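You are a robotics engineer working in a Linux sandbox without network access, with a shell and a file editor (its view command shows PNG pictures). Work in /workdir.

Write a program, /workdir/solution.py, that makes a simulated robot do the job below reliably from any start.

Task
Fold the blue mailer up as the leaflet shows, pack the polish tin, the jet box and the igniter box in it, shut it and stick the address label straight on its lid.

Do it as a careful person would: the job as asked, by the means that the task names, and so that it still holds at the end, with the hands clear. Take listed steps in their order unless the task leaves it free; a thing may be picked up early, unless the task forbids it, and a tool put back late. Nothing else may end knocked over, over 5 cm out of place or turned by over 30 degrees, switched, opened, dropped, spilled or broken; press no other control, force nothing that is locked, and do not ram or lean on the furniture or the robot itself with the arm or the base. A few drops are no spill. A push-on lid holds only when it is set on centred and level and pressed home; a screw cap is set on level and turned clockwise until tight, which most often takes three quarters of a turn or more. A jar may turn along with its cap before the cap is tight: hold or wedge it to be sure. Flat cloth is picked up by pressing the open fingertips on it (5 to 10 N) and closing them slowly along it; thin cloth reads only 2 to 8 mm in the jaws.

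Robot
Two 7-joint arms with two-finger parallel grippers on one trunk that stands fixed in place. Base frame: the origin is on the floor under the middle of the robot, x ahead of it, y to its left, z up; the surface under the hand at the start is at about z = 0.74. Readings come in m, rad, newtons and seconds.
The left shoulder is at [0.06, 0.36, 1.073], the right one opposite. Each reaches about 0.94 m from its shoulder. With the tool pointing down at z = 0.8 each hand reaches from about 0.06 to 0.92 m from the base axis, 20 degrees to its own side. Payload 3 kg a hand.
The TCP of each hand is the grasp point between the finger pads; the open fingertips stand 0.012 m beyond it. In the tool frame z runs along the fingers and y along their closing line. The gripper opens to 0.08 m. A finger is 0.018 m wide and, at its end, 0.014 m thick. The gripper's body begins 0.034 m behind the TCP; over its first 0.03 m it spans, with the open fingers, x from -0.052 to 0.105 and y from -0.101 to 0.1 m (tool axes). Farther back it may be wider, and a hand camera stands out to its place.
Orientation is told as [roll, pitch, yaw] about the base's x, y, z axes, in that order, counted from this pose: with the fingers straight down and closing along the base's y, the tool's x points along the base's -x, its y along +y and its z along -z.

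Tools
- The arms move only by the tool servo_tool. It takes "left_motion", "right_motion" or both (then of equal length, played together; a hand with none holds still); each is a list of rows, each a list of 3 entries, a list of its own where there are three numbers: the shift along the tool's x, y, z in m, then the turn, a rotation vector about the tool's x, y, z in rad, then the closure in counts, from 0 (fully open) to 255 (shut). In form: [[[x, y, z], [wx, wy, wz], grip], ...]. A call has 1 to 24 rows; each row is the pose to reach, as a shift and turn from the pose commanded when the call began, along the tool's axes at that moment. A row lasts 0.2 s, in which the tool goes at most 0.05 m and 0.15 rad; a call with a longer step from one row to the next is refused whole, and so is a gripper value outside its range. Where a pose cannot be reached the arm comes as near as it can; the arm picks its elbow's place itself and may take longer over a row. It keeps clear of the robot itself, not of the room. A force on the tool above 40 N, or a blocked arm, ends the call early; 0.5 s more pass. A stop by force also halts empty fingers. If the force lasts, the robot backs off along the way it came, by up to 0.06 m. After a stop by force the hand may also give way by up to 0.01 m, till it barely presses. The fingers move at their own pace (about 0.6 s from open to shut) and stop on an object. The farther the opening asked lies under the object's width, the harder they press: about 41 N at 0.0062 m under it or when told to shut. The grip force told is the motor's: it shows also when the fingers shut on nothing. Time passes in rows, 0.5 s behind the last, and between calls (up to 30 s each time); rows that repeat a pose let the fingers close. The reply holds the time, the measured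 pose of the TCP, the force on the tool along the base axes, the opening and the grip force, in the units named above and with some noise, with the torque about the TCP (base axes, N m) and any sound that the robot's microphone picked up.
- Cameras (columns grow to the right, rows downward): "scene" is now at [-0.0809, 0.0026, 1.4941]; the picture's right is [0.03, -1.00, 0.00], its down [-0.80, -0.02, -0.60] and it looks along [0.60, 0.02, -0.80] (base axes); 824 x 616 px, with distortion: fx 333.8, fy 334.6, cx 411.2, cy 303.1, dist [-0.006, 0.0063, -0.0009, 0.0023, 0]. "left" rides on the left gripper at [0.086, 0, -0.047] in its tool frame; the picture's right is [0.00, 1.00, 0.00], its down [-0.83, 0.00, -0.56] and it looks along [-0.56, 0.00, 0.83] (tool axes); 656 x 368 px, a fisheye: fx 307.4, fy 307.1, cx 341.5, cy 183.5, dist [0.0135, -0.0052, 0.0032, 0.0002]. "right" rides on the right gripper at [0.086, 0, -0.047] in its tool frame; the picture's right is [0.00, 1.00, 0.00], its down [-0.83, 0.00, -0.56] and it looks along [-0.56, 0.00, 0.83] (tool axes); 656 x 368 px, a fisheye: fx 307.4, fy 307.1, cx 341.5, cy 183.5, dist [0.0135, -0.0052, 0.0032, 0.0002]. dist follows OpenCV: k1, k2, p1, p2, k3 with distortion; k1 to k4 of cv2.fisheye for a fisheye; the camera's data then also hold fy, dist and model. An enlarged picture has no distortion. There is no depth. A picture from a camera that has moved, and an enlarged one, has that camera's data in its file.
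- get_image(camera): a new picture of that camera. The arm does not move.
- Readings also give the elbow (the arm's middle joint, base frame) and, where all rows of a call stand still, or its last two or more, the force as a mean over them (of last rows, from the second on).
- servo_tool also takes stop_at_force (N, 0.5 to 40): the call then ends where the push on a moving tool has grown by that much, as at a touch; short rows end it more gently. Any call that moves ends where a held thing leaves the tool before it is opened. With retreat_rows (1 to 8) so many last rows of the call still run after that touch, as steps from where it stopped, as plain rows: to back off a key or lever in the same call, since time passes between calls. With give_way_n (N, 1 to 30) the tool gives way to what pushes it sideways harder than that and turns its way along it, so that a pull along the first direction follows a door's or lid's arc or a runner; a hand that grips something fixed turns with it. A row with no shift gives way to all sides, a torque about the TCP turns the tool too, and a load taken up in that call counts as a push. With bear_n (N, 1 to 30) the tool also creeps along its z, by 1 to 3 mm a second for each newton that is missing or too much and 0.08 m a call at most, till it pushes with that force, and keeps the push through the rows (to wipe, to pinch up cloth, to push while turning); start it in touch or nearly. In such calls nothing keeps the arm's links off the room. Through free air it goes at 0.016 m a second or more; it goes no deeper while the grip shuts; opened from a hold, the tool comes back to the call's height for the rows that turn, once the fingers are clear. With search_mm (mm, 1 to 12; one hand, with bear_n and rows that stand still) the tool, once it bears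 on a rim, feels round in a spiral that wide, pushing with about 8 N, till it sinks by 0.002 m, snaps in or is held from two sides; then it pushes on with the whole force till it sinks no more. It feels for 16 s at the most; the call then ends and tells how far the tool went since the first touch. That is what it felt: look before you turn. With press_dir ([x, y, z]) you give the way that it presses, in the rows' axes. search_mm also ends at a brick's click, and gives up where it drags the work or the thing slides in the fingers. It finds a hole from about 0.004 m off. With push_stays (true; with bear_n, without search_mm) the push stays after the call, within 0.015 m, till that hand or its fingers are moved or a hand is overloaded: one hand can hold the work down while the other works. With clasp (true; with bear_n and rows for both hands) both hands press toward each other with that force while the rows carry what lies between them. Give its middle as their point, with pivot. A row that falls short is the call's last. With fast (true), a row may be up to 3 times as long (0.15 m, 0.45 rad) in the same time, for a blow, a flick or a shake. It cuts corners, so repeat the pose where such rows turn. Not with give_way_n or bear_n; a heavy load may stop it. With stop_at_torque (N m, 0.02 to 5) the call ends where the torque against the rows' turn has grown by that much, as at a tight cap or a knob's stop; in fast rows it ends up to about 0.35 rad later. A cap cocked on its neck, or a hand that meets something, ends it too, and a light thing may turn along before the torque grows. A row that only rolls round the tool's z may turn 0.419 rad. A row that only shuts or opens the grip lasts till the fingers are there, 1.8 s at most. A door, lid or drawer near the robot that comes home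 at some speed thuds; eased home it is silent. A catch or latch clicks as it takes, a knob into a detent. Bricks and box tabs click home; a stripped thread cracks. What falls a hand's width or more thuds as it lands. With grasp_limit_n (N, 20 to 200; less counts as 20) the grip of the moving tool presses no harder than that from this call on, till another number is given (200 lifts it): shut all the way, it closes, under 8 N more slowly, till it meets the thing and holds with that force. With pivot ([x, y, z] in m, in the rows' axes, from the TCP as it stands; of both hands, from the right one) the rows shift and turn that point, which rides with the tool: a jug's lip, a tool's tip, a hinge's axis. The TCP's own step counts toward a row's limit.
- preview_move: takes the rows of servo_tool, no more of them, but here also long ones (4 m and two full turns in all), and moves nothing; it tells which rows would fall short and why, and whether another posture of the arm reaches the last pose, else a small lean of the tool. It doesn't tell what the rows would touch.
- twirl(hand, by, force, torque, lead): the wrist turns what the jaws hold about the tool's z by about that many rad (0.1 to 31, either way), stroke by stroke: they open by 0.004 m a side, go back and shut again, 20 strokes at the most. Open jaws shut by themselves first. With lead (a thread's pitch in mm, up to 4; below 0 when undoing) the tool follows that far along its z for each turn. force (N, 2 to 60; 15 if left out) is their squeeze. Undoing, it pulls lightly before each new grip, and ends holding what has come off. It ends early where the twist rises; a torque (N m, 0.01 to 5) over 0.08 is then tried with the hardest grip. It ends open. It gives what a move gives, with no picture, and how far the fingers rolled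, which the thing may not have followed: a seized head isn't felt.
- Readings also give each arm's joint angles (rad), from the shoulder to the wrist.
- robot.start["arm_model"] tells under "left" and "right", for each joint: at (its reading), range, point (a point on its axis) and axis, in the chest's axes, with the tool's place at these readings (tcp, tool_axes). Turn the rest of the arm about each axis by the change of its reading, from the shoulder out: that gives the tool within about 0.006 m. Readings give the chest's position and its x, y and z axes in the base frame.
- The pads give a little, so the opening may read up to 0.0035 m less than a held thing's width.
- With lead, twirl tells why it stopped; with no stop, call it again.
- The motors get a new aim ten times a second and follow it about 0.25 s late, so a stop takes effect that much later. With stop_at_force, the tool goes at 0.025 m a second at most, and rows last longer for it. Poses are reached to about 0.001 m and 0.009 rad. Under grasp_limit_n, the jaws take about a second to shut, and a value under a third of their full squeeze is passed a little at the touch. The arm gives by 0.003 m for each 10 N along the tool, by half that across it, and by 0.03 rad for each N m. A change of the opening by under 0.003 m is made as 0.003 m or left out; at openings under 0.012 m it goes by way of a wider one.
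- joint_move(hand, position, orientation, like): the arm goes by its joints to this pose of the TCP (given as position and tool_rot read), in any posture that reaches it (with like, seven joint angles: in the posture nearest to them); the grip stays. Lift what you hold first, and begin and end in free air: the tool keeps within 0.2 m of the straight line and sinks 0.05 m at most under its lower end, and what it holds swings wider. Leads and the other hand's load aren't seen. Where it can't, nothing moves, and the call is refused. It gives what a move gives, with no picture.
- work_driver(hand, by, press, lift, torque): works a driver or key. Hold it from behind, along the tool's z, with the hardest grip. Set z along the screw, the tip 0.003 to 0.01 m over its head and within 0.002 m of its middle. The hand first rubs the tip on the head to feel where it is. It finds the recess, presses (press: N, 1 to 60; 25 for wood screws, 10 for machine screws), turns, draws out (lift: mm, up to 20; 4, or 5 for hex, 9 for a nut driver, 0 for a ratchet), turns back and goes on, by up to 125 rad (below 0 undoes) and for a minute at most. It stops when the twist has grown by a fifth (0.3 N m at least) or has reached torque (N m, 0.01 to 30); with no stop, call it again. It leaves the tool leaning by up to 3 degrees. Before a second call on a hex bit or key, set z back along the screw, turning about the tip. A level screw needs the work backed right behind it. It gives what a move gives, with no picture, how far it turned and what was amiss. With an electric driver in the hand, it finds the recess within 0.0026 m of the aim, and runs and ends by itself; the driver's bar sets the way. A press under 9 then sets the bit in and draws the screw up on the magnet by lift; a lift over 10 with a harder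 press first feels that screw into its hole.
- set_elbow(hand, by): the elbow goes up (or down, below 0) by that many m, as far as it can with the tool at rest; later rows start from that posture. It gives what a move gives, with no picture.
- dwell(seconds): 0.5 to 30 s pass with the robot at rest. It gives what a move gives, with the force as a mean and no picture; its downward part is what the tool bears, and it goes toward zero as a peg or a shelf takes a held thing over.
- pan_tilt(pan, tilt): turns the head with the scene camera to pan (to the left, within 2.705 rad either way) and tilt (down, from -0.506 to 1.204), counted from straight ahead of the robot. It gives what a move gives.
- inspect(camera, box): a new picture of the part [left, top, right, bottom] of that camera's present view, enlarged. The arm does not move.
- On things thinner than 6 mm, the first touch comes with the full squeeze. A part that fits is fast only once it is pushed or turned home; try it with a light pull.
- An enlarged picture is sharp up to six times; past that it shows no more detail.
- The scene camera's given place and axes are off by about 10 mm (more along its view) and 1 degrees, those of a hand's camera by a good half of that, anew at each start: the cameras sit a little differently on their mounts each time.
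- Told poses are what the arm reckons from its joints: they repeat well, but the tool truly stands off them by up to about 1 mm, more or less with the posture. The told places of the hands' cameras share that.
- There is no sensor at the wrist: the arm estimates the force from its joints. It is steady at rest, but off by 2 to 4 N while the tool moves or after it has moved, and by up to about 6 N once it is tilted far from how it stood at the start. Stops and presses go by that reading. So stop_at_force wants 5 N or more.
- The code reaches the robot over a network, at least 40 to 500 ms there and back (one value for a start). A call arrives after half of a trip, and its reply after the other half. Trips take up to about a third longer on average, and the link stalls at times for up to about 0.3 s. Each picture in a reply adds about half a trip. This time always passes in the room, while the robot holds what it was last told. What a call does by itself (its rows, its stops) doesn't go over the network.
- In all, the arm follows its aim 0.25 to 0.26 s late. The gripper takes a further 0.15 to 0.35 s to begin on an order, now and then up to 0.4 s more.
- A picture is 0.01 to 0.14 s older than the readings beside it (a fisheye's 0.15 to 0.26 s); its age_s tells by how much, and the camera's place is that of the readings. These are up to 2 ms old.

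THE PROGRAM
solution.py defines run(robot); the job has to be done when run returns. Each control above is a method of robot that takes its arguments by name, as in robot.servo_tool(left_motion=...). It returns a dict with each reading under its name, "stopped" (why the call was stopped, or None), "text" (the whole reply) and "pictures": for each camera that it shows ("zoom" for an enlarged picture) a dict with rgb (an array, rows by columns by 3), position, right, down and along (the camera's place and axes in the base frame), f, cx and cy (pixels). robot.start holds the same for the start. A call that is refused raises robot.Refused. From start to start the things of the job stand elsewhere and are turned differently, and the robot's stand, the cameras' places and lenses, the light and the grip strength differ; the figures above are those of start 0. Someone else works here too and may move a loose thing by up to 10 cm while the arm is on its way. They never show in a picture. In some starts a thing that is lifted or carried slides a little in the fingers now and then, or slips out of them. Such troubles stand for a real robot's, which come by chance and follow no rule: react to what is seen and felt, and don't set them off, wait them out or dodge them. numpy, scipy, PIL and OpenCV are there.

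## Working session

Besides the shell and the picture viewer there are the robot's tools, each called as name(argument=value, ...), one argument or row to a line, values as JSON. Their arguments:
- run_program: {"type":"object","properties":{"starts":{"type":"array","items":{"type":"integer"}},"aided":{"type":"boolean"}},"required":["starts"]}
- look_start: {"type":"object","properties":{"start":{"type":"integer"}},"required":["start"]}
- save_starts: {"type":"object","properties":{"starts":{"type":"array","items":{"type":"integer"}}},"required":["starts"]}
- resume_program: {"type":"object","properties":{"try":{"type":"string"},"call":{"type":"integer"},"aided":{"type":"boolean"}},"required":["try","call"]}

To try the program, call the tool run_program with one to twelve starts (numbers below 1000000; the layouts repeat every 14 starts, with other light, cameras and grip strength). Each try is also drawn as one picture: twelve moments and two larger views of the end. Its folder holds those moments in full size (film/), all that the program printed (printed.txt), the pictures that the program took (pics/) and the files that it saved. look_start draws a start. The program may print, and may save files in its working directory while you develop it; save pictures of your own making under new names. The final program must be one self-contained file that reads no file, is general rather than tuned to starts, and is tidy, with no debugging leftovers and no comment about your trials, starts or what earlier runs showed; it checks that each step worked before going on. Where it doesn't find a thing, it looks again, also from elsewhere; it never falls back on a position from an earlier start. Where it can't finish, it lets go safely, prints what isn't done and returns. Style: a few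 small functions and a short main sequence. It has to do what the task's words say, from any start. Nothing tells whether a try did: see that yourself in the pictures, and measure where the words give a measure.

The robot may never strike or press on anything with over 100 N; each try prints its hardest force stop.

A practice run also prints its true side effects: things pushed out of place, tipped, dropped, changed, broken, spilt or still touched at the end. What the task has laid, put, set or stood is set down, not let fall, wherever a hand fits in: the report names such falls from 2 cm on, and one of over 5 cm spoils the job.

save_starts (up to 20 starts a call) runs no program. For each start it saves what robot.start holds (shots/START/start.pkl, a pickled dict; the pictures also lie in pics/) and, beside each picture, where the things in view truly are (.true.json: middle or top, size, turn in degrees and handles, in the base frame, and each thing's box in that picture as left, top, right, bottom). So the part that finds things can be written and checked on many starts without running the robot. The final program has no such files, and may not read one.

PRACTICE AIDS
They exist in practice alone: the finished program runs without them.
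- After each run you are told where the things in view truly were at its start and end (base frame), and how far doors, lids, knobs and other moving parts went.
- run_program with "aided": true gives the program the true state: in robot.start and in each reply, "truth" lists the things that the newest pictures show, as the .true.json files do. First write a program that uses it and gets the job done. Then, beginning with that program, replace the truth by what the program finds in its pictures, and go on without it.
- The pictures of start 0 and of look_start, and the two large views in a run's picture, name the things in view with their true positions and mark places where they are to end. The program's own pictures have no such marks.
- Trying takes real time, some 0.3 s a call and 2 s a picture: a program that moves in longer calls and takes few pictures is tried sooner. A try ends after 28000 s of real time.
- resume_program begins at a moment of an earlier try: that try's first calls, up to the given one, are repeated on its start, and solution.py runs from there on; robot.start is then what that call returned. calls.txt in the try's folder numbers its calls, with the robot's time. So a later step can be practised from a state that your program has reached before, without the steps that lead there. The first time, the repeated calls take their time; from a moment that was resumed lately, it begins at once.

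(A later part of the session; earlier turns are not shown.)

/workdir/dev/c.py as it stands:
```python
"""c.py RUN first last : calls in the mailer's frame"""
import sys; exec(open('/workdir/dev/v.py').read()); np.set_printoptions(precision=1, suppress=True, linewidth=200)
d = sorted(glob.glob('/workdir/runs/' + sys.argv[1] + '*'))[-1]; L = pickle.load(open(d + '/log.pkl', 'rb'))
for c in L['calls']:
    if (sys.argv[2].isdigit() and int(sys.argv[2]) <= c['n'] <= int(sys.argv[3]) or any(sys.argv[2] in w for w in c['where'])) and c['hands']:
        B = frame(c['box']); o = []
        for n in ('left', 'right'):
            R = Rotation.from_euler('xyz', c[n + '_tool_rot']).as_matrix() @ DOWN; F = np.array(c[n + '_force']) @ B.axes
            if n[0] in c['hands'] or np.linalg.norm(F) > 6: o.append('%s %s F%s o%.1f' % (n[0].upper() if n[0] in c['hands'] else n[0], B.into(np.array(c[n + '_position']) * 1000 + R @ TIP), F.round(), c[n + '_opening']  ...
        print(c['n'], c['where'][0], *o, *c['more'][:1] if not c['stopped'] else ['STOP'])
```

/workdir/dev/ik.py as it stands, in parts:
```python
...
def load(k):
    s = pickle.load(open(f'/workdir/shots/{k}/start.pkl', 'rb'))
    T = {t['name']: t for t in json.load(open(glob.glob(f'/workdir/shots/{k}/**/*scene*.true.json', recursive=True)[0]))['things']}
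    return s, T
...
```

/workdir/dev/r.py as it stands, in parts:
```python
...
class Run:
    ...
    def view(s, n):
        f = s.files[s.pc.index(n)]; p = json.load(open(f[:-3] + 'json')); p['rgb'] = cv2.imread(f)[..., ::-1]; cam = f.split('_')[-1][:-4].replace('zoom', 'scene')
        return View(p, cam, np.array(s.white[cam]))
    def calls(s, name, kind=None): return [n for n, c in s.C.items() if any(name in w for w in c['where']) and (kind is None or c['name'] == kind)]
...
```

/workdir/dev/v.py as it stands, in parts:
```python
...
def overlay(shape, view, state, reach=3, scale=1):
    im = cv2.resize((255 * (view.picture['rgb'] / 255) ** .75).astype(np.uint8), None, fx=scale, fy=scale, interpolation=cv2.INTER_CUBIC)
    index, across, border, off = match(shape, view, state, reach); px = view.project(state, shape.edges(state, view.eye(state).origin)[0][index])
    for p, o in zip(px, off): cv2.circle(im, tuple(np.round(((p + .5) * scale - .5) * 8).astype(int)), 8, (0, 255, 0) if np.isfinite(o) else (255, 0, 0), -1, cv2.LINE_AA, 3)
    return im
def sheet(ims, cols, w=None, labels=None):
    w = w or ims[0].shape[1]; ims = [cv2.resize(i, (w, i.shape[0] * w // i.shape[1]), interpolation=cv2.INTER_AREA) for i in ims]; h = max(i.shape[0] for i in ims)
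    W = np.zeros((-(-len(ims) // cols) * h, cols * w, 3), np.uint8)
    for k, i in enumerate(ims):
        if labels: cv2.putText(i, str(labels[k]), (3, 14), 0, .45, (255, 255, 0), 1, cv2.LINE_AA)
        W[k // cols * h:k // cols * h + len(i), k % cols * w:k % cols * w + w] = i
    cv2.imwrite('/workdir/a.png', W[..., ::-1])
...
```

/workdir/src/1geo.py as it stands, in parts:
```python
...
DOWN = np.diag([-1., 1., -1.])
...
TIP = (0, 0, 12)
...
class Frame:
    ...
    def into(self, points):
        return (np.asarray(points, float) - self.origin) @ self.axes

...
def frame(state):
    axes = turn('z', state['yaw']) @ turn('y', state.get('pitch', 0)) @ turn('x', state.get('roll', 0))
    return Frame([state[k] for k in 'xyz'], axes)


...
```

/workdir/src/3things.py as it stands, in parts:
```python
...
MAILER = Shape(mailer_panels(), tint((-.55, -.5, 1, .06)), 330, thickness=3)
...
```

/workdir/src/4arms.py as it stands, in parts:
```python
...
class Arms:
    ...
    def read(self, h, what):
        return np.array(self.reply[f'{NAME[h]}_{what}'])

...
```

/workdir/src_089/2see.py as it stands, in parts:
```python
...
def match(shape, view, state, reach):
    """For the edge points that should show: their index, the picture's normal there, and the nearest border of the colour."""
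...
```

run_program(
  starts=[18,15,22,20],
  aided=true,
)

```text
start 18: the program ran to its end; ended at 713 s after 393 calls; force stops 1, the hardest at 40 N; side effects: none; picture: runs/092_start18/film.png
truly, at the start (base frame, m): blue mailer middle [0.522, 0.085, 0.742], turned -100.0 degrees; polish tin middle [0.49, 0.332, 0.754], turned -135.0 degrees; blue mailer inside top [0.526, 0.084, 0.743], turned -100.0 degrees; jet box middle [0.473, 0.443, 0.757], turned -179.0 degrees; igniter box middle [0.573, 0.413, 0.757], turned -99.0 degrees; address label middle [0.587, -0.232, 0.815], turned -127.0 degrees; blue mailer right front ear middle [0.411, -0.021, 0.741], turned to 0.0 degrees (shut 90.0, open 0.0); blue mailer right wall top middle [0.494, -0.078, 0.742], turned to 0.0 degrees (shut 90.0, open 0.0); blue mailer right outer wall middle [0.5, -0.044, 0.742], turned to 0.0 degrees (shut 90.0, open 0.0); blue mailer right inner wall middle [0.488, -0.112, 0.742], turned to 0.0 degrees (shut 90.0, open 0.0); blue mailer left inner wall middle [0.555, 0.281, 0.741], turned to 0.0 degrees (shut 90.0, open 0.0); spares board middle [0.581, 0.412, 0.744], turned -95.0 degrees; blue mailer left front ear middle [0.452, 0.221, 0.741], turned to -0.0 degrees (shut 90.0, open 0.0); blue mailer left wall top middle [0.55, 0.247, 0.742], turned to -0.0 degrees (shut 90.0, open 0.0); blue mailer front wall middle [0.43, 0.1, 0.741], turned to 0.0 degrees (shut 90.0, open 0.0); blue mailer left outer wall middle [0.544, 0.213, 0.742], turned to -0.0 degrees (shut 90.0, open 0.0)
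truly, at the end (base frame, m): blue mailer middle [0.5, 0.085, 0.741], turned -88.0 degrees; polish tin middle [0.498, 0.128, 0.751], turned -171.0 degrees; blue mailer inside top [0.504, 0.085, 0.743], turned -88.0 degrees; jet box middle [0.501, 0.035, 0.751], turned -179.0 degrees; igniter box middle [0.499, 0.078, 0.751], turned 1.0 degrees; address label middle [0.587, -0.232, 0.815], turned -127.0 degrees; blue mailer left wall top middle [0.497, 0.18, 0.805], turned to 89.2 degrees (shut 90.0, open 0.0); spares board middle [0.578, 0.409, 0.744], turned -94.0 degrees; label feeder middle [0.615, -0.253, 0.777], turned -127.0 degrees; blue mailer left outer wall middle [0.496, 0.184, 0.773], turned to 89.6 degrees (shut 90.0, open 0.0); blue mailer left front ear middle [0.463, 0.179, 0.772], turned to 89.5 degrees (shut 90.0, open 0.0); blue mailer left lid wing middle [0.498, 0.17, 0.779], turned to 95.4 degrees (shut 90.0, open 0.0); blue mailer left inner wall middle [0.497, 0.176, 0.774], turned to 90.1 degrees (shut 90.0, open 0.0); blue mailer lid middle [0.501, 0.085, 0.803], turned to 91.5 degrees (shut 90.0, open 0.0); blue mailer tuck flap middle [0.441, 0.083, 0.773], turned to 88.1 degrees (shut 90.0, open 0.0); blue mailer front wall middle [0.438, 0.083, 0.773], turned to 90.0 degrees (shut 90.0, open 0.0)
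truly, parts that move: blue mailer right front ear turns from 90 (shut) to 0 (open) degrees: 0 at the start, -29.2 to 170 on the way, 89.5 at the end; blue mailer right wall top turns from 90 (shut) to 0 (open) degrees: 0 at the start, -0.8 to 99.2 on the way, 89.7 at the end; blue mailer right outer wall turns from 90 (shut) to 0 (open) degrees: 0 at the start, 0 to 90.5 on the way, 89.6 at the end; blue mailer right inner wall turns from 90 (shut) to 0 (open) degrees: 0 at the start, 0 to 106.8 on the way, 89.4 at the end; blue mailer left inner wall turns from 90 (shut) to 0 (open) degrees: 0 at the start, -0.1 to 104.8 on the way, 90.1 at the end; blue mailer left front ear turns from 90 (shut) to 0 (open) degrees: -0 at the start, -29.2 to 169.8 on the way, 89.5 at the end; blue mailer left wall top turns from 90 (shut) to 0 (open) degrees: -0 at the start, -0.6 to 91.8 on the way, 89.2 at the end; blue mailer front wall turns from 90 (shut) to 0 (open) degrees: 0 at the start, 0 to 148.9 on the way, 90 at the end

 #0@0 (522 86 -10)  #1@19   FW32; #2@38 (479 57 2)  FW51 BW26; #3@64   BW62; #4@78   BW45 RBE90; #5@93   BW45 LBE90;
 #6@108   LFE-12 RFE-12 FW85; #7@122   FW84 LFE92; #8@138   FW55 RFE92; #9@153   BW90 LW88; #10@184   BW90 RW88; #11@209 (493 -1 2) ;
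 #12@222  STOP 231 ['pick:879', 'pack:887'] stopped in row 3 (left hand): the force on the tool passed its limit at 40 
Trouble: stopped in row 3 (left hand): the force on the tool passed its limit at 40 N (the readings are from after the stop); the commanded pose is now the measured one
  ;  ; #13@263  ; #14@284  ; #15@304 (496 85 4) ; #16@317   LW96; #17@334  lid=42/92 lid42;Trouble: the lid stands at 42 degrees only
  lid=42/92;Trouble: the tuck flap is not in the jaws
  lid=42/92;Trouble: the tuck flap is not in the jaws
Not done: shut the lid, stick the label on

start 15: the program ran to its end; ended at 665 s after 391 calls; force stops 1, the hardest at 40 N; side effects: none; picture: runs/092_start15/film.png
truly, at the start (base frame, m): blue mailer middle [0.515, -0.117, 0.741], turned -92.0 degrees; polish tin middle [0.501, 0.329, 0.757], turned -176.0 degrees; blue mailer inside top [0.519, -0.117, 0.743], turned -92.0 degrees; jet box middle [0.485, 0.219, 0.757], turned 97.0 degrees; igniter box middle [0.569, 0.267, 0.757], turned -100.0 degrees; address label middle [0.614, -0.428, 0.815], turned -126.0 degrees; blue mailer right outer wall middle [0.511, -0.247, 0.741], turned to 0.0 degrees (shut 90.0, open 0.0); blue mailer right front ear middle [0.42, -0.237, 0.741], turned to -0.0 degrees (shut 90.0, open 0.0); blue mailer right wall top middle [0.51, -0.282, 0.741], turned to 0.0 degrees (shut 90.0, open 0.0); blue mailer front wall middle [0.422, -0.114, 0.741], turned to 0.0 degrees (shut 90.0, open 0.0); blue mailer left inner wall middle [0.521, 0.082, 0.741], turned to 0.0 degrees (shut 90.0, open 0.0); spares board middle [0.576, 0.266, 0.744], turned -96.0 degrees; blue mailer right back ear middle [0.603, -0.242, 0.741], turned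 to 0.0 degrees (shut 90.0, open 0.0); blue mailer right inner wall middle [0.509, -0.316, 0.741], turned to 0.0 degrees (shut 90.0, open 0.0); blue mailer back wall middle [0.608, -0.12, 0.741], turned to -0.0 degrees (shut 90.0, open 0.0); blue mailer left wall top middle [0.52, 0.048, 0.741], turned to 0.0 degrees (shut 90.0, open 0.0)
truly, at the end (base frame, m): blue mailer middle [0.5, 0.004, 0.741], turned -90.0 degrees; polish tin middle [0.5, 0.047, 0.751], turned -146.0 degrees; blue mailer inside top [0.504, 0.004, 0.743], turned -90.0 degrees; jet box middle [0.498, -0.047, 0.751], turned 180.0 degrees; igniter box middle [0.503, -0.004, 0.751], turned -1.0 degrees; address label middle [0.614, -0.428, 0.815], turned -126.0 degrees; label feeder middle [0.643, -0.449, 0.777], turned -126.0 degrees; spares board middle [0.576, 0.266, 0.744], turned -96.0 degrees; blue mailer left lid wing middle [0.505, 0.088, 0.839], turned to 95.4 degrees (shut 90.0, open 0.0); blue mailer right lid wing middle [0.505, -0.078, 0.839], turned to 103.1 degrees (shut 90.0, open 0.0); blue mailer left wall top middle [0.501, 0.099, 0.805], turned to 90.2 degrees (shut 90.0, open 0.0); blue mailer right wall top middle [0.499, -0.092, 0.805], turned to 89.7 degrees (shut 90.0, open 0.0); blue mailer left outer wall middle [0.501, 0.102, 0.773], turned to 89.6 degrees (shut 90.0, open 0.0); blue mailer left inner wall middle [0.501, 0.095, 0.773], turned to 89.2 degrees (shut 90.0, open 0.0); blue mailer right outer wall middle [0.499, -0.095, 0.773], turned to 89.6 degrees (shut 90.0, open 0.0); blue mailer right inner wall middle [0.499, -0.088, 0.774], turned to 89.7 degrees (shut 90.0, open 0.0)
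truly, parts that move: blue mailer right outer wall turns from 90 (shut) to 0 (open) degrees: 0 at the start, 0 to 90.5 on the way, 89.6 at the end; blue mailer right front ear turns from 90 (shut) to 0 (open) degrees: -0 at the start, -22.6 to 168.4 on the way, 89.5 at the end; blue mailer right wall top turns from 90 (shut) to 0 (open) degrees: 0 at the start, -0.9 to 99 on the way, 89.7 at the end; blue mailer front wall turns from 90 (shut) to 0 (open) degrees: 0 at the start, 0 to 146.3 on the way, 89.4 at the end; blue mailer left inner wall turns from 90 (shut) to 0 (open) degrees: 0 at the start, 0 to 99.9 on the way, 89.2 at the end; blue mailer right back ear turns from 90 (shut) to 0 (open) degrees: 0 at the start, 0 to 171.3 on the way, 89.6 at the end; blue mailer right inner wall turns from 90 (shut) to 0 (open) degrees: 0 at the start, 0 to 99 on the way, 89.7 at the end; blue mailer back wall turns from 90 (shut) to 0 (open) degrees: -0 at the start, -0 to 91.2 on the way, 91.2 at the end

 #0@0 (515 -117 -2)  #1@18   FW32; #2@37 (497 -53 1)  FW51 BW27; #3@63   BW61; #4@77   BW44 RBE92; #5@92   BW43 LBE91;
 #6@107 (502 -54 -1)  LFE-7 RFE-7 FW84; #7@121   FW82 LFE91; #8@136   FW84 RFE93; #9@150  STOP 155 ['press:399', 'hold:554'] stopped in row 2 (left hand): the force on the tool passed its limit at 40 
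Trouble: stopped in row 2 (left hand): the force on the tool passed its limit at 40 N (the readings are from after the stop); the commanded pose is now the measured one
  ;   BW90 LW88; #10@196 (491 2 2) ;   BW90 RW89; #11@233 (491 -20 2) ;
 #12@246  ; #13@268  ; #14@289  ; #15@309 (494 0 2) ; #16@322   LW95; #17@339  SHORT 358 ['shut:973'] left at [-15.  10.  96.] for [-21.  11.  80.] [ 0.55  0.38  0.14  2.29 -0.02  0.39 -0.85] stops so far: 1, the hardest at 40 N
    every row is in reach
Trouble: the left hand fell short
 (394 10 -9) ERR -106.0 5.6 z0.4 y-9.5 RW=0/103;Trouble: the mailer was moved
  ERR -105.8 5.7 z0.4 y-9.6 RW=0/103;Trouble: the mailer was moved
 force 32 at 362 let_go:1082
Not done: shut the lid, stick the label on

start 22: the program ran to its end; ended at 658 s after 373 calls; force stops 0; side effects: none; picture: runs/092_start22/film.png
truly, at the start (base frame, m): blue mailer middle [0.366, -0.165, 0.741], turned -91.0 degrees; polish tin middle [0.499, 0.216, 0.757], turned -106.0 degrees; blue mailer inside top [0.37, -0.165, 0.743], turned -91.0 degrees; jet box middle [0.342, 0.302, 0.757], turned -25.0 degrees; igniter box middle [0.422, 0.239, 0.757], turned -110.0 degrees; address label middle [0.431, -0.508, 0.815], turned -104.0 degrees; blue mailer right back ear middle [0.456, -0.289, 0.741], turned to 0.0 degrees (shut 90.0, open 0.0); blue mailer right lid wing middle [0.55, -0.278, 0.741], turned to 0.0 degrees (shut 90.0, open 0.0); blue mailer right outer wall middle [0.364, -0.295, 0.741], turned to 0.0 degrees (shut 90.0, open 0.0); blue mailer right wall top middle [0.364, -0.33, 0.741], turned to 0.0 degrees (shut 90.0, open 0.0); blue mailer right inner wall middle [0.363, -0.364, 0.741], turned to 0.0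 degrees (shut 90.0, open 0.0); spares board middle [0.429, 0.236, 0.744], turned -106.0 degrees; blue mailer back wall middle [0.459, -0.166, 0.741], turned to -0.0 degrees (shut 90.0, open 0.0); blue mailer lid middle [0.55, -0.168, 0.741], turned to -0.0 degrees (shut 90.0, open 0.0); label feeder middle [0.465, -0.517, 0.777], turned -104.0 degrees; blue mailer right front ear middle [0.272, -0.286, 0.741], turned to -0.0 degrees (shut 90.0, open 0.0)
truly, at the end (base frame, m): blue mailer middle [0.502, 0.023, 0.741], turned -92.0 degrees; polish tin middle [0.501, 0.063, 0.751], turned -79.0 degrees; blue mailer inside top [0.506, 0.022, 0.743], turned -92.0 degrees; jet box middle [0.498, -0.026, 0.751], turned 1.0 degrees; igniter box middle [0.498, 0.014, 0.751], turned -3.0 degrees; address label middle [0.431, -0.508, 0.815], turned -104.0 degrees; label feeder middle [0.465, -0.517, 0.777], turned -104.0 degrees; spares board middle [0.429, 0.236, 0.744], turned -106.0 degrees; blue mailer left lid wing middle [0.51, 0.108, 0.839], turned to 94.0 degrees (shut 90.0, open 0.0); blue mailer left wall top middle [0.506, 0.118, 0.805], turned to 89.2 degrees (shut 90.0, open 0.0); blue mailer left outer wall middle [0.506, 0.121, 0.773], turned to 89.6 degrees (shut 90.0, open 0.0); blue mailer tuck flap middle [0.462, 0.024, 0.895], turned to 61.6 degrees (shut 90.0, open 0.0); blue mailer right lid wing middle [0.504, -0.059, 0.839], turned to 102.9 degrees (shut 90.0, open 0.0); blue mailer left inner wall middle [0.506, 0.114, 0.774], turned to 90.1 degrees (shut 90.0, open 0.0); blue mailer right wall top middle [0.499, -0.073, 0.805], turned to 88.3 degrees (shut 90.0, open 0.0); blue mailer right outer wall middle [0.498, -0.076, 0.773], turned to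 89.6 degrees (shut 90.0, open 0.0)
truly, parts that move: blue mailer right back ear turns from 90 (shut) to 0 (open) degrees: 0 at the start, -0.2 to 171.3 on the way, 89.6 at the end; blue mailer right lid wing turns from 90 (shut) to 0 (open) degrees: 0 at the start, 0 to 172 on the way, 102.9 at the end; blue mailer right outer wall turns from 90 (shut) to 0 (open) degrees: 0 at the start, -0.1 to 90.4 on the way, 89.6 at the end; blue mailer right wall top turns from 90 (shut) to 0 (open) degrees: 0 at the start, -0.9 to 98.1 on the way, 88.3 at the end; blue mailer right inner wall turns from 90 (shut) to 0 (open) degrees: 0 at the start, 0 to 109.1 on the way, 90.8 at the end; blue mailer back wall turns from 90 (shut) to 0 (open) degrees: -0 at the start, -0 to 91.2 on the way, 91.2 at the end; blue mailer lid turns from 90 (shut) to 0 (open) degrees: -0 at the start, -0.5 to 62 on the way, 36.2 at the end; blue mailer right front ear turns from 90 (shut) to 0 (open) degrees: -0 at the start, -36.5 to 169 on the way, 89.5 at the end

 #0@0 (366 -165 -1)  #1@18   FW32; #2@37 (459 -104 -1)  FW50 BW26; #3@64   BW62; #4@78   BW44 RBE90; #5@93   BW43 LBE86;
 #6@108   LFE-14 RFE-14 FW86; #7@122   FW86 LFE91; #8@137   FW84 RFE92; #9@151   BW90 LW88; force 31 at 174 roll_wall:795
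 #10@187 (491 -37 2) ;   BW90 RW89; #11@229 (492 -13 2) ;
 #12@242  ; #13@263  ; #14@284  ; #15@304 #16@305   LW94; #17@322  SHORT 341 ['shut:973'] left at [-15.  10.  99.] for [-21.  11.  80.] [ 0.59  0.39  0.12  2.27 -0.    0.4  -0.83] , tilt: [-0.112, 0.979]
    every row is in reach
Trouble: the left hand fell short
  SHORT 348 ['let_off:402', 'let_go:1081'] left at [-20.  15. 101.] for [-15.  15. 119.] [ 0.56  0.37  0.14  2.28  0.02  0.44 -0.87] , tilt: [-0.112, 0.979]
    every row is in reach
 (393 35 -9) ERR -108.6 12.0 z-0.8 y-7.4 TF=0/62 RW=0/103;Trouble: the mailer was moved
 (417 31 -8) ERR -84.6 7.5 z-0.8 y-5.8 RW=0/103 TF=0/62;Trouble: the mailer was moved
 force 36 at 344 let_off:402
Not done: shut the lid, stick the label on

start 20: the program ran to its end; ended at 395 s after 204 calls; force stops 1, the hardest at 40 N; side effects: kit box right inner is still touched; picture: runs/092_start20/film.png
truly, at the start (base frame, m): blue mailer middle [0.565, 0.017, 0.741], turned -89.0 degrees; polish tin middle [0.521, 0.289, 0.748], turned -174.0 degrees; blue mailer inside top [0.569, 0.017, 0.743], turned -89.0 degrees; jet box middle [0.571, 0.414, 0.757], turned 56.0 degrees; igniter box middle [0.651, 0.38, 0.757], turned -105.0 degrees; address label middle [0.644, -0.388, 0.815], turned -70.0 degrees; blue mailer right outer wall middle [0.567, -0.113, 0.741], turned to 0.0 degrees (shut 90.0, open 0.0); blue mailer right wall top middle [0.567, -0.148, 0.741], turned to 0.0 degrees (shut 90.0, open 0.0); blue mailer right inner wall middle [0.568, -0.183, 0.741], turned to 0.0 degrees (shut 90.0, open 0.0); blue mailer right back ear middle [0.659, -0.105, 0.741], turned to 0.0 degrees (shut 90.0, open 0.0); blue mailer right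 front ear middle [0.475, -0.107, 0.741], turned to -0.0 degrees (shut 90.0, open 0.0); blue mailer back wall middle [0.659, 0.018, 0.741], turned to -0.0 degrees (shut 90.0, open 0.0); blue mailer front wall middle [0.473, 0.015, 0.741], turned to 0.0 degrees (shut 90.0, open 0.0); spares board middle [0.659, 0.378, 0.744], turned -101.0 degrees; blue mailer right lid wing middle [0.752, -0.092, 0.741], turned to 0.0 degrees (shut 90.0, open 0.0); blue mailer left inner wall middle [0.563, 0.216, 0.741], turned to 0.0 degrees (shut 90.0, open 0.0)
truly, at the end (base frame, m): blue mailer middle [0.333, 0.413, 0.771], turned -136.0 degrees; polish tin middle [0.521, 0.289, 0.748], turned -174.0 degrees; blue mailer inside top [0.336, 0.411, 0.769], turned -136.0 degrees; jet box middle [0.571, 0.414, 0.757], turned 56.0 degrees; igniter box middle [0.651, 0.38, 0.757], turned -105.0 degrees; address label middle [0.644, -0.388, 0.815], turned -70.0 degrees; blue mailer left inner wall middle [0.438, 0.443, 0.837], turned to 58.5 degrees (shut 90.0, open 0.0); blue mailer left front ear middle [0.393, 0.469, 0.842], turned to 89.2 degrees (shut 90.0, open 0.0); blue mailer left wall top middle [0.453, 0.472, 0.834], turned to 49.6 degrees (shut 90.0, open 0.0); blue mailer front wall middle [0.309, 0.416, 0.84], turned to 82.7 degrees (shut 90.0, open 0.0); blue mailer left outer wall middle [0.427, 0.477, 0.813], turned to 50.5 degrees (shut 90.0, open 0.0); blue mailer left back ear middle [0.447, 0.434, 0.779], turned to 86.9 degrees (shut 90.0, open 0.0); blue mailer left lid wing middle [0.526, 0.374, 0.775], turned to 0.3 degrees (shut 90.0, open 0.0); blue mailer lid middle [0.447, 0.301, 0.75], turned to 0.5 degrees (shut 90.0, open 0.0); blue mailer right front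 ear middle [0.258, 0.341, 0.8], turned to 88.4 degrees (shut 90.0, open 0.0); blue mailer tuck flap middle [0.503, 0.236, 0.768], turned to -0.0 degrees (shut 90.0, open 0.0)
truly, parts that move: blue mailer right outer wall turns from 90 (shut) to 0 (open) degrees: 0 at the start, 0 to 0.1 on the way, 0.1 at the end; blue mailer right wall top turns from 90 (shut) to 0 (open) degrees: 0 at the start, -0.9 to 0 on the way, -0.7 at the end; blue mailer right inner wall turns from 90 (shut) to 0 (open) degrees: 0 at the start, 0 to 1 on the way, 0.7 at the end; blue mailer right back ear turns from 90 (shut) to 0 (open) degrees: 0 at the start, 0 to 171.7 on the way, 90 at the end; blue mailer right front ear turns from 90 (shut) to 0 (open) degrees: -0 at the start, -38.6 to 169 on the way, 88.4 at the end; blue mailer back wall turns from 90 (shut) to 0 (open) degrees: -0 at the start, -0 to 86.2 on the way, 61.5 at the end; blue mailer front wall turns from 90 (shut) to 0 (open) degrees: 0 at the start, 0 to 151.4 on the way, 82.7 at the end; blue mailer right lid wing turns from 90 (shut) to 0 (open) degrees: 0 at the start, 0 to 0.6 on the way, 0.6 at the end

 #0@0 (566 16 1)  #1@18   FW32; #2@37 (513 -1 1)  FW51 BW27; #3@64   BW62; #4@78   BW45 RBE91; #5@93   BW45 LBE94;
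 #6@108   LFE-16 RFE-16 FW86; #7@122   FW87 LFE93; #8@138   FW85 RFE90; #9@153  STOP 175 ['roll_wall:794', 'fold_side:808'] stopped in row 5 (left hand): the force on the tool passed its limit at 40 
Trouble: stopped in row 5 (left hand): the force on the tool passed its limit at 40 N (the readings are from after the stop); the commanded pose is now the measured one
Trouble: the mailer is not in sight
  NOTE 187 ['let_go:1080'] heard: thud
Trouble: the mailer is not in sight
Not done: fold the left side wall, fold the right side wall, set the mailer clear of the items, pack the polish tin, pack the jet box, pack the igniter box, set the mailer clear of the label feeder, fold the left wing in, shut the lid, stick the label on
```

```bash
cd /workdir; python3 dev/c.py 092_start15 346 359; python3 dev/c.py 092_start22 334 342; python3 dev/c.py 092_start18 350 356; python3 dev/c.py 089 326 333; sed -n 966,978p solution.py
```

```text
346 squeeze_wing:916 l [ 61.1  48.3 207.5] F[1. 2. 8.] o2.5 R [ 62.6 -65.1 146.7] F[ 3. -4. -1.] o50.6
347 squeeze_wing:917 l [ 61.1  48.1 207.5] F[1. 1. 8.] o2.5 R [ 58.5 -61.8 146.9] F[ 2. -4. -2.] o8.5
348 squeeze_wing:918 l [ 61.5  48.2 207.5] F[2. 1. 7.] o2.5 R [ 60.5 -61.5 147. ] F[ 1. -2. -1.] o5.7
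349 drop_flap:758 L [ 62.3  48.  208. ] F[2. 1. 0.] o2.5
350 drop_flap:759 L [ 61.1  47.8 208.5] F[-0.  1.  1.] o49.9
351 drop_flap:760 L [ 19.3 260.3 270.2] F[ 1. -0.  2.] o49.9
352 shut:969 R [ 20.8 -61.7 136.1] F[ 5. -1.  2.] o5.3
353 fold_tuck:959 L [ 31.1   9.7 214.2] F[ 1. -1.  2.] o60.0
354 fold_tuck:960 L [ -2.5  10.1 132.3] F[3. 1. 9.] o60.3
355 free_wing:924 l [ -4.2   9.9 130.2] F[-1.  1.  6.] o60.3 R [   5.1 -107.3  126.8] F[ 4. -2. -0.] o49.9
356 free_wing:925 R [   5.3 -152.5  196.5] F[ 4. -1. -2.] o49.9
357 free_wing:926 R [  40.1 -260.   230.3] F[ 1. -1. -1.] o49.9
358 shut:973 L [-14.5   8.8  84.3] F[ 5.  5. 30.] o79.4
334 drop_flap:760 L [ 20.3 259.5 269.5] F[-2. -2.  0.] o50.0
335 shut:969 R [ 21.5 -63.  136.5] F[-2. -1.  3.] o5.1
336 fold_tuck:959 L [ 31.7   9.2 214. ] F[ 0. -2.  1.] o59.9
337 fold_tuck:960 L [ -1.6   8.4 132.9] F[ 2. -1. 10.] o60.6
338 free_wing:924 R [   6.4 -107.6  127.5] F[-3. -0.  0.] o50.3
339 free_wing:925 R [   5.9 -153.1  197.2] F[-3. -0. -1.] o50.3
340 free_wing:926 R [  41.2 -259.3  230.7] F[-3. -0.  0.] o50.3
341 shut:973 L [-14.5   8.6  86.8] F[ 0.  5. 36.] o78.7
350 free_wing:924 R [   5.4 -107.9  127. ] F[-1.  1.  0.] o50.2
351 free_wing:925 R [   5.8 -153.4  196. ] F[0. 1. 1.] o50.2
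352 free_wing:926 R [  40.6 -260.6  230.5] F[1. 0. 0.] o50.2
353 shut:973 L [-17.4   9.1  72.1] F[-3. -0. 11.] o77.8
354 shut:974 L [-17.3   9.   65.5] F[-2. -0. 18.] o77.8
355 shut:976 L [-18.2   9.6 108.5] F[-0.  0. -1.] o76.9
356 park:407 L [-28.  306.5 306. ] F[ 0. -0. -1.] o76.9 R [ -74.9 -470.9  307.1] F[0. 0. 0.] o50.2
326 fold_tuck:943 L [ 31.    9.2 213.2] F[ 2. -1. -0.] o59.7
327 fold_tuck:944 L [ -2.2  10.  131.4] F[1. 1. 6.] o60.2
328 free_wing:908 R [   5.3 -108.9  126.2] F[-6.  1. -0.] o49.8
329 free_wing:909 R [   5.  -154.3  195.7] F[-5.  1. -3.] o49.8
330 free_wing:910 R [  40.2 -260.6  229.7] F[-3.  0. -1.] o49.8
331 shut:957 L [-19.3   9.9  70.7] F[ 1. -0.  6.] o77.7
332 shut:958 L [-19.4  10.   65.2] F[ 0.  1. 16.] o77.2
333 shut:960 L [-20.7   9.9 108.6] F[ 1. -1. -2.] o77.2
    squeeze_wing(job, -h)
    drop_flap(job, h)
    held = job.goal[-h]
    job.move(-h, *[job.box.carry(tipped(job, a), held) for a in range(5, lid + 1, 5)], step=10)
    fold_tuck(job, h, lid)
    free_wing(job, -h, lid)
    angles = (35, 40, 45, 50, 54, 58, 61, 64, 67, 70, 73, 76, 80, 84, 87)
    job.move(h, *[astride_lid(job, h, a, np.interp(a, [64, 72, 87], [110, 101, 88])) for a in angles], step=4)
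    job.shift(h, -9 * UP, step=1.5)
    height = job.tip(h, TIP)[2]
    job.shift(h, 50 * UP, step=10)
    job.state.update({f'{NAME[-h]} wing': 100, 'tuck flap': 89})
    check_hinge(job, 'lid', 91, 65)
  File "/workdir/dev/c.py", line 8, in <module>
    R = Rotation.from_euler('xyz', c[n + '_tool_rot']).as_matrix() @ DOWN; F = np.array(c[n + '_force']) @ B.axes
                                   ~^^^^^^^^^^^^^^^^^
KeyError: 'left_tool_rot'
Traceback (most recent call last):
  File "/workdir/dev/c.py", line 8, in <module>
    R = Rotation.from_euler('xyz', c[n + '_tool_rot']).as_matrix() @ DOWN; F = np.array(c[n + '_force']) @ B.axes
                                   ~^^^^^^^^^^^^^^^^^
KeyError: 'left_tool_rot'
```

```bash
cd /workdir && cat dev/shut.py | head -70; python3 - <<'EOF'
import pickle,numpy as np
np.set_printoptions(precision=1,suppress=True)
for r in ('092_start15','092_start22','092_start18','089_start26'):
    L=pickle.load(open(f'runs/{r}/log.pkl','rb')); l=[l for l in L['looks'] if 'left wing' in l['hinges']][0]; T=l['truth']; m=T['blue mailer']
    print(r,np.array([l['after']['x']-m['centre'][0]*1000,l['after']['y']-m['centre'][1]*1000,l['after']['z']-740]))
EOF
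```

```text
def behind(push, R): return push * (1.5 + np.abs(push @ R[:, :2]) @ (9, 7))
def wing_grip(M, h, gap, out=0): return (*M.pose((63 - gap / 2, h * (63 + out), 146), aim(-90 * h, -72)), gap)
def fold_wing(g, M, h):
    R, side = aim(-90 * h, -72), NAME[h][0].upper(); expect(**{side + 'LW': None})
    def at(a, d=(0, 0, 0)):
        p = np.array([61.5, h * 87, 146]) + np.interp(a, [0, 90, 140], [42, 40, 36]) * np.array([-sind(a), h * cosd(a), 0])
        return (*M.pose(p - behind(np.array([-cosd(a), -h * sind(a), 0]), R) + d, R, (0, -h * 32, 12)), 50)
    g.move(h, M.pose((70, h * 250, 210), aim(-90 * h, -30)), at(-12, (0, h * 50, 15)), at(-12), gap=50)
    g.move(h, *[at(a) for a in range(-6, 91, 8)], step=10); show(g, M, 'wing'); look(g, M, '  ', [(50, h * 60, 130)])
    g.move(h, *[at(a) for a in range(98, 141, 8)], step=10); show(g, M, 'wing'); look(g, M, '  ', [(50, h * 60, 130)])
    g.move(h, *[(*M.pose((np.interp(gap, [20, 50], [53, 60]) if gap > 20 else 63 - gap / 2, h * 63, 146), R), gap) for gap in (44, 38, 32, 26, 20, 14, 14, 8, 8, 8)], step=6); show(g, M, 'wing'); look(g, M, '  ', [(50, h * 60, 130)])
    g.move(h, *[wing_grip(M, h, 3)[:2] + (0,)] * 4); show(g, M, 'wing'); look(g, M, '  ', [(50, h * 60, 130)])
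def free_wing(g, M, h, N=None):
    lift = (lambda pose: pose) if N is None else (lambda pose: (*M.carry(N, pose), pose[2]))
    at = lambda gap, out=0: lift((*M.pose((66 - gap / 2 if gap < 14 else 69 - gap / 2, h * (63 + out), 146), aim(-90 * h, -72)), gap))
    g.move(h, *[at(gap) for gap in (12, 12, 20, 28, 36, 44, 50, 50)], at(50, 45), step=8); g.shift(h, M.axes @ [0, h * 45, 70]); g.move(h, M.pose((40, h * 260, 230), aim(-80 * h, -30))); expect(**{NAME[h][0].upper() + 'LW': 90})
def lid_frame(M, a):
    N = Frame(M.origin, M.yaw); N.axes = M.axes @ turn('y', -a); N.origin = M.out((61.5, 0, 64.5)) - N.axes @ [61.5, 0, 64.5]; return N
def tip_lid(g, M, h, top=30):
    held = g.goal[h]; expect(lid=None)
    g.move(h, *[M.carry(lid_frame(M, a), held) for a in range(5, top + 1, 5)], step=10); expect(lid=top); show(g, M, 'tipped')
def apex(a): return np.array([61.5 - 119.6 * sind(a), 0, 64.5 + 119.6 * cosd(a)])
def straddle_lid(M, h, a, flap):
    near, far, card = np.tan(np.radians(180 - a - flap)), np.tan(np.radians(a)), 1.5 / cosd(a) + 1.5
    gap = min(40 * (near + far) + card, 78); depth = (gap - card) / (near + far)
    return (*M.pose(apex(a) + [gap / 2 - 1.5 - depth * near, h * 10, -depth], aim(-90 * h, -5)), gap)
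def fold_tuck(g, M, h, lid=30):
    R = aim(-90 * h, -5); expect(TF=None)
    def at(a, d=(0, 0, 0)):
        p = apex(lid) + [0, h * 10, 0] + 45 * np.array([-sind(a), 0, cosd(a)])
        return (*M.pose(p - behind(np.array([-cosd(a), 0, -sind(a)]), R) + d, R, (0, -h * 37, 12)), 60)
    g.move(h, at(lid - 10, (10, 0, 50)), at(lid - 10), gap=60)
    g.move(h, *[at(a) for a in range(lid, lid + 101, 10)], straddle_lid(M, h, lid, 110), step=10); show(g, M, 'tuck')
def shut_lid(g, M, h):
    expect(lid=None)
    for part in ((35, 40, 45, 50, 54, 58), (61, 64, 67), (70, 73, 76), (80, 84, 87)):
        g.move(h, *[straddle_lid(M, h, a, np.interp(a, [64, 72, 87], [110, 101, 88])) for a in part], step=4); show(g, M, 'shut', h); look(g, M, '  ', [(-30, 0, 70)])
def press_home(g, M, h):
    expect(lid=90, TF=90)
    g.shift(h, [0, 0, -9], step=1.5); show(g, M, 'home', h); g.shift(h, [0, 0, 50], step=10)
092_start15 [0.9 0.2 0.4]
092_start22 [ 1.  -0.7 -0.8]
092_start18 [1.  0.5 0.6]
089_start26 [ 0.4  0.7 -0.2]
```

```bash
cd /workdir && sed -i "s/and c\['hands'\]:/and c['hands'] and c['name'] == 'servo_tool':/" dev/c.py && cat > t.py <<'EOF'
exec(open('dev/r.py').read())
R=Run('092_start18'); l=[l for l in R.L['looks'] if 'lid' in l['hinges']][0]; v=R.view(l['n']); s={**l['after'],'lid':91.5}
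for a in range(30,104,6):
    off=match(MAILER,v,{**s,'lid':a},3)[3]; print(a,len(off),np.isfinite(off).sum(),end=' | ')
l2=[l for l in R.L['looks'] if 'right front ear' in l['hinges']][1]; v2=R.view(l2['n']); s2=l2['after']; print()
for a in range(46,100,4):
    off=match(MAILER,v2,{**s2,'front wall':a},3)[3]; print(a,len(off),np.isfinite(off).sum(),end=' | ')
c=lambda im: im[300:1050,350:1350]
sheet([c(overlay(MAILER,v,s,3,2)),c(overlay(MAILER,v,{**s,'lid':42},3,2)),c(overlay(MAILER,v2,{**s2,'front wall':85},3,2)),c(overlay(MAILER,v2,s2,3,2))],2,700)
EOF
python3 t.py; echo; python3 dev/c.py 092_start20 170 180; python3 dev/c.py 092_start15 153 155;  python3 dev/c.py 092_start18 229 243
```

```text
30 444 251 | 36 433 252 | 42 407 322 | 48 412 320 | 54 406 316 | 60 361 281 | 66 353 268 | 72 348 264 | 78 391 306 | 84 395 306 | 90 392 306 | 96 392 306 | 102 392 306 | 
46 601 444 | 50 601 446 | 54 600 522 | 58 680 534 | 62 637 515 | 66 635 515 | 70 634 518 | 74 634 521 | 78 632 525 | 82 633 554 | 86 633 548 | 90 632 524 | 94 632 523 | 98 670 563 | 
170 lift_side:776 L [-25.  108.6 117.8] F[ 3.  1. -0.] o0.0 r [ 64.5 -49.2 207.4] F[ 1. -1.  6.] o2.7
171 roll_wall:788 L [-24.9  85.7  28.3] F[-2.  3.  2.] o29.6
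172 roll_wall:791 L [-25.   91.3  28.3] F[-5. -0. 12.] o17.7 r [ 63.6 -48.  207.2] F[ 2. -0.  6.] o2.7
173 roll_wall:792 L [-24.8  91.1  28.2] F[-10.   4.  28.] o17.7 r [ 63.3 -48.  207. ] F[ 2. -0.  6.] o2.7
174 roll_wall:793 L [-24.5  93.4  28.3] F[-8. -8. 24.] o14.1 r [ 63.3 -48.  207. ] F[2. 0. 6.] o2.7
175 roll_wall:794 L [-24.   94.3  22.5] F[-1. -2.  1.] o14.3 STOP
176 let_go:1080 R [ 63.2 -47.4 207.2] F[ 2.  0. -1.] o12.7
177 let_off:402 R [ 63.1 -52.4 226.5] F[ 2.  0. -0.] o12.7
178 let_go:1082 R [ 62.8 -82.  260.1] F[2. 1. 1.] o12.5
179 park:407 R [ -71.9 -388.3  308.5] F[ 2.  1. -0.] o12.5
180 let_go:1080 L [-23.6  93.9  22.9] F[-0. -1.  1.] o24.1
153 hold:552 L [  5.  196.5  12.5] F[-0.  2.  2.] o80.0
154 hold:553 L [  5.3 197.4   3.7] F[-0.  1.  2.] o80.0
155 press:399 L [  5.5 196.3   2.7] F[0. 1. 3.] o80.0 STOP
230 pick:878 L [-25.3 324.5  28.5] F[-1. -0.  0.] o71.6
231 pick:879 L [-25.3 324.6   8.9] F[-1. -0. -1.] o71.6 STOP
232 let_go:1080 R [ -59.  -387.3  306.9] F[1. 1. 2.] o49.9
233 let_off:402 R [ -59.2 -392.4  327.1] F[0. 1. 1.] o49.9
234 let_go:1082 R [ -60.2 -421.8  327.9] F[1. 1. 1.] o49.9
235 park:407 R [ -58.4 -387.2  307.8] F[ 0. -0.  1.] o49.9
236 let_go:1080 L [-25.3 324.6   8.9] F[-0. -0.  0.] o79.7
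237 let_off:402 L [-25.6 329.4  28.9] F[-0. -0.  0.] o79.7
238 let_go:1082 L [-23.2 359.6 256.9] F[ 0. -1. -1.] o79.7
239 park:407 L [-26.5 392.2 307.5] F[-1. -1. -2.] o79.7
240 park:407 L [-26.6 392.  307. ] F[-2. -1. -2.] o79.7 R [ -58.3 -387.2  307.8] F[0. 1. 1.] o49.9
```

View /workdir/a.png

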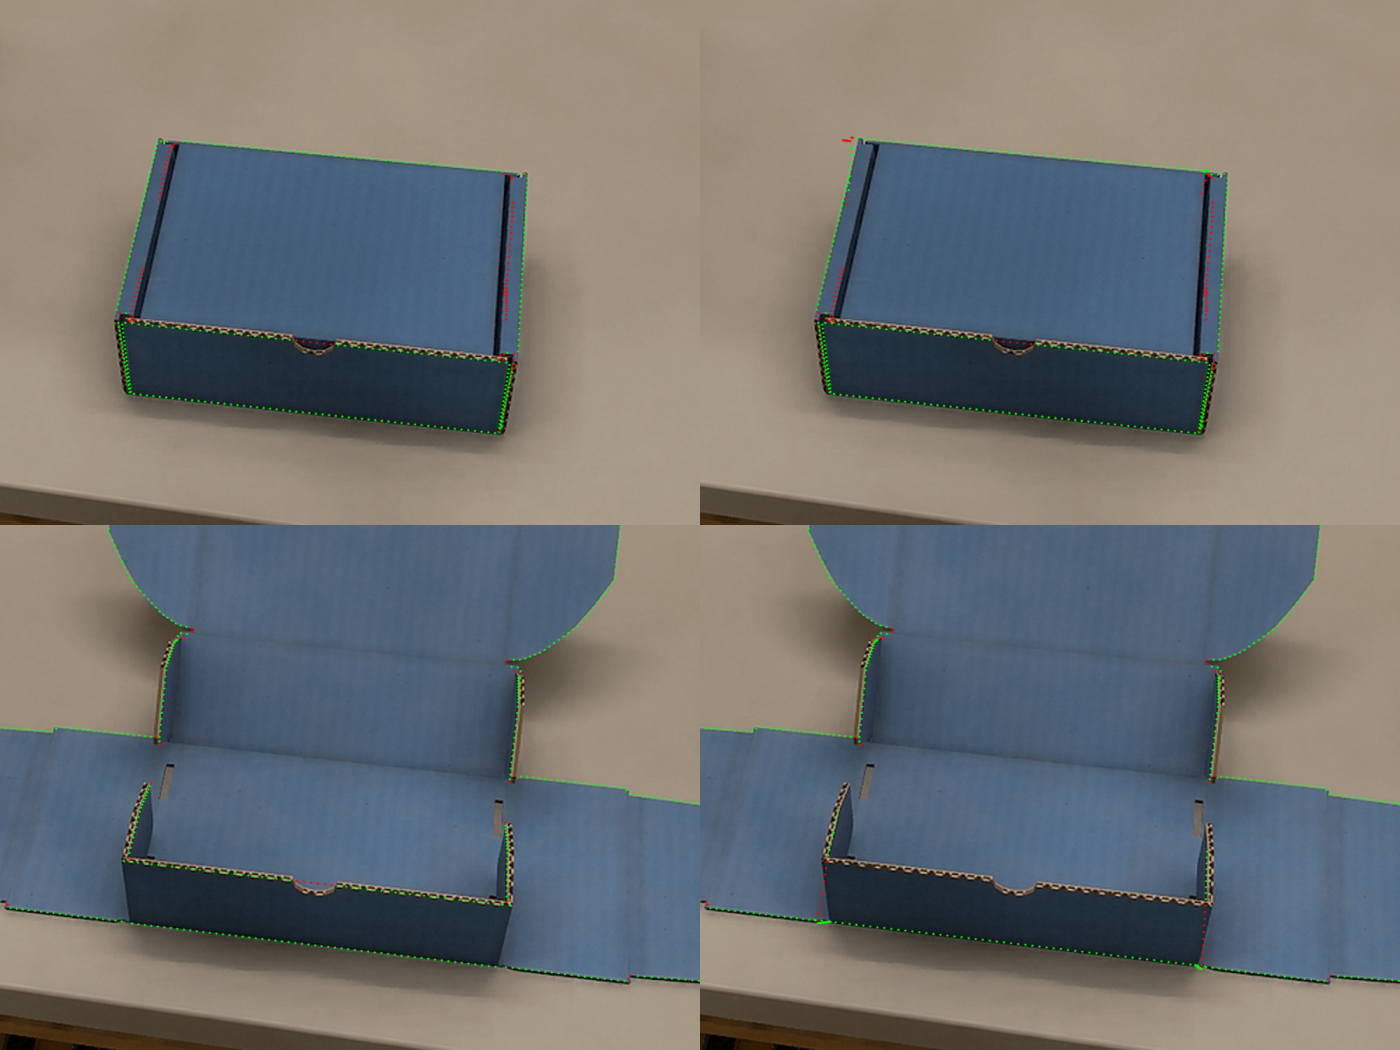

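```bash
cd /workdir && cat > dev/w.py <<'EOF'
"""w.py RUNS : roll_wall traces"""
import sys; exec(open('/workdir/dev/r.py').read())
for pat in sys.argv[1:]:
  for d in sorted(glob.glob('/workdir/runs/' + pat + '*')):
    R = Run(d.split('/')[-1]); last = -9
    for n in R.calls('roll_wall', 'servo_tool'):
        c = R.C[n]; k = 'left' if 'l' in c['hands'] else 'right'; B = frame(c['box']); h = 1 if k == 'left' else -1
        p = B.into(np.array(c[k + '_position']) * 1000 + Rotation.from_euler('xyz', c[k + '_tool_rot']).as_matrix() @ DOWN @ TIP); F = np.array(c[k + '_force']) @ B.axes
        if n > last + 1: print('\n' + d[-11:], n, k[0], end=' ')
        last = n
        if p[2] < 60: print('[v%.0f z%.0f o%.1f F%.0f%s]' % (h * p[1], p[2], c[k + '_opening'] * 1000, F[2], ' C' * str(c['more']).count('click') + ' STOP' * bool(c['stopped'])), end='')
EOF
python3 dev/w.py 086 089 090 092; echo; sed -n '/^def roll_wall/,/^def fold_side/p' dev/fold.py | head -50
```

```text
086_start26 162 l [v86 z28 o30.0 F2][v93 z24 o14.3 F0][v93 z22 o14.5 F12][v97 z22 o9.0 F12][v96 z22 o13.0 F20][v96 z22 o13.0 F30][v94 z24 o11.5 F0][v94 z23 o12.3 F8][v96 z23 o9.0 F5][v95 z22 o13.8 F20][v95 z22 o13.5 F29][v93 z24 o12.5 F-0][v93 z22 o12.7 F19][v96 z22 o9.0 F15][v95 z22 o13.0 F19][v95 z22 o13.0 F30]
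089_start26 163 l [v86 z28 o30.5 F2][v92 z27 o19.5 F10][v92 z27 o19.2 F28][v93 z27 o16.3 F26][v93 z24 o16.5 F28][v93 z23 o16.8 F29][v93 z24 o15.0 F-0][v94 z22 o15.2 F10][v98 z22 o9.0 F6][v97 z20 o13.0 F14 C C][v96 z20 o13.0 F23]
089_start26 204 r [v86 z29 o30.2 F2][v92 z29 o18.5 F12][v92 z28 o18.5 F28][v94 z29 o15.2 F23][v93 z23 o16.3 F20][v93 z22 o16.5 F23][v93 z26 o16.3 F4][v93 z25 o16.3 F12][v98 z24 o9.0 F12][v96 z20 o13.0 F14 C C][v95 z20 o13.0 F19]
090_start15 163 l [v86 z28 o29.9 F2][v91 z29 o17.0 F12][v91 z28 o16.8 F26][v96 z26 o9.2 F19 C C][v96 z19 o13.1 F13][v96 z19 o13.1 F20]
090_start15 199 r [v86 z28 o29.9 F0][v92 z29 o18.2 F13][v92 z28 o18.2 F30][v97 z24 o9.2 F17 C C][v97 z19 o13.1 F13][v96 z19 o13.1 F21]
090_start18 163 l [v86 z28 o29.8 F2][v91 z27 o17.7 F11][v91 z27 o17.4 F26][v97 z25 o9.0 F20 C C][v97 z19 o13.0 F13][v97 z19 o13.0 F20]
090_start18 199 r [v87 z29 o30.4 F4][v92 z29 o17.4 F12][v92 z28 o17.4 F27][v97 z26 o9.0 F22 C C][v96 z19 o13.0 F12][v95 z19 o13.0 F19]
092_start15 183 l [v86 z28 o30.6 F4][v92 z28 o17.0 F13][v92 z27 o16.8 F26][v97 z25 o9.2 F20 C C][v97 z19 o13.1 F15][v96 z19 o13.1 F23]
092_start15 220 r [v85 z28 o29.9 F1][v92 z27 o17.9 F12][v91 z27 o17.7 F27][v97 z22 o9.2 F13 C C][v96 z19 o13.1 F14][v95 z19 o13.1 F21]
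092_start18 171 l [v86 z28 o30.1 F1][v92 z29 o16.7 F12][v92 z27 o16.7 F23][v97 z26 o9.0 F17][v97 z19 o13.0 F13 C C][v97 z19 o13.0 F21]
092_start18 196 r [v86 z30 o30.4 F5][v91 z30 o16.7 F10][v91 z28 o16.7 F23][v96 z27 o9.0 F21][v94 z19 o13.0 F11 C C][v94 z19 o13.0 F18]
092_start20 171 l [v86 z28 o29.6 F2][v91 z28 o17.7 F12][v91 z28 o17.7 F28][v93 z28 o14.1 F24][v94 z22 o14.3 F1 STOP]
092_start22 169 l [v86 z27 o30.6 F2][v92 z26 o20.5 F10][v92 z26 o20.3 F25][v93 z27 o18.2 F24][v93 z26 o18.2 F29][v92 z24 o18.6 F31][v93 z23 o15.6 F3][v93 z23 o15.6 F13][v97 z22 o9.1 F9][v96 z21 o13.1 F19 C C][v95 z21 o13.1 F27]
092_start22 211 r [v85 z27 o29.8 F1][v91 z27 o19.6 F8][v91 z27 o19.6 F26][v93 z27 o17.3 F22][v93 z25 o17.7 F24][v92 z23 o18.1 F26][v93 z24 o16.3 F2][v93 z23 o16.3 F12][v98 z23 o9.1 F12][v96 z20 o13.1 F15 C C][v96 z20 o13.1 F23]
```

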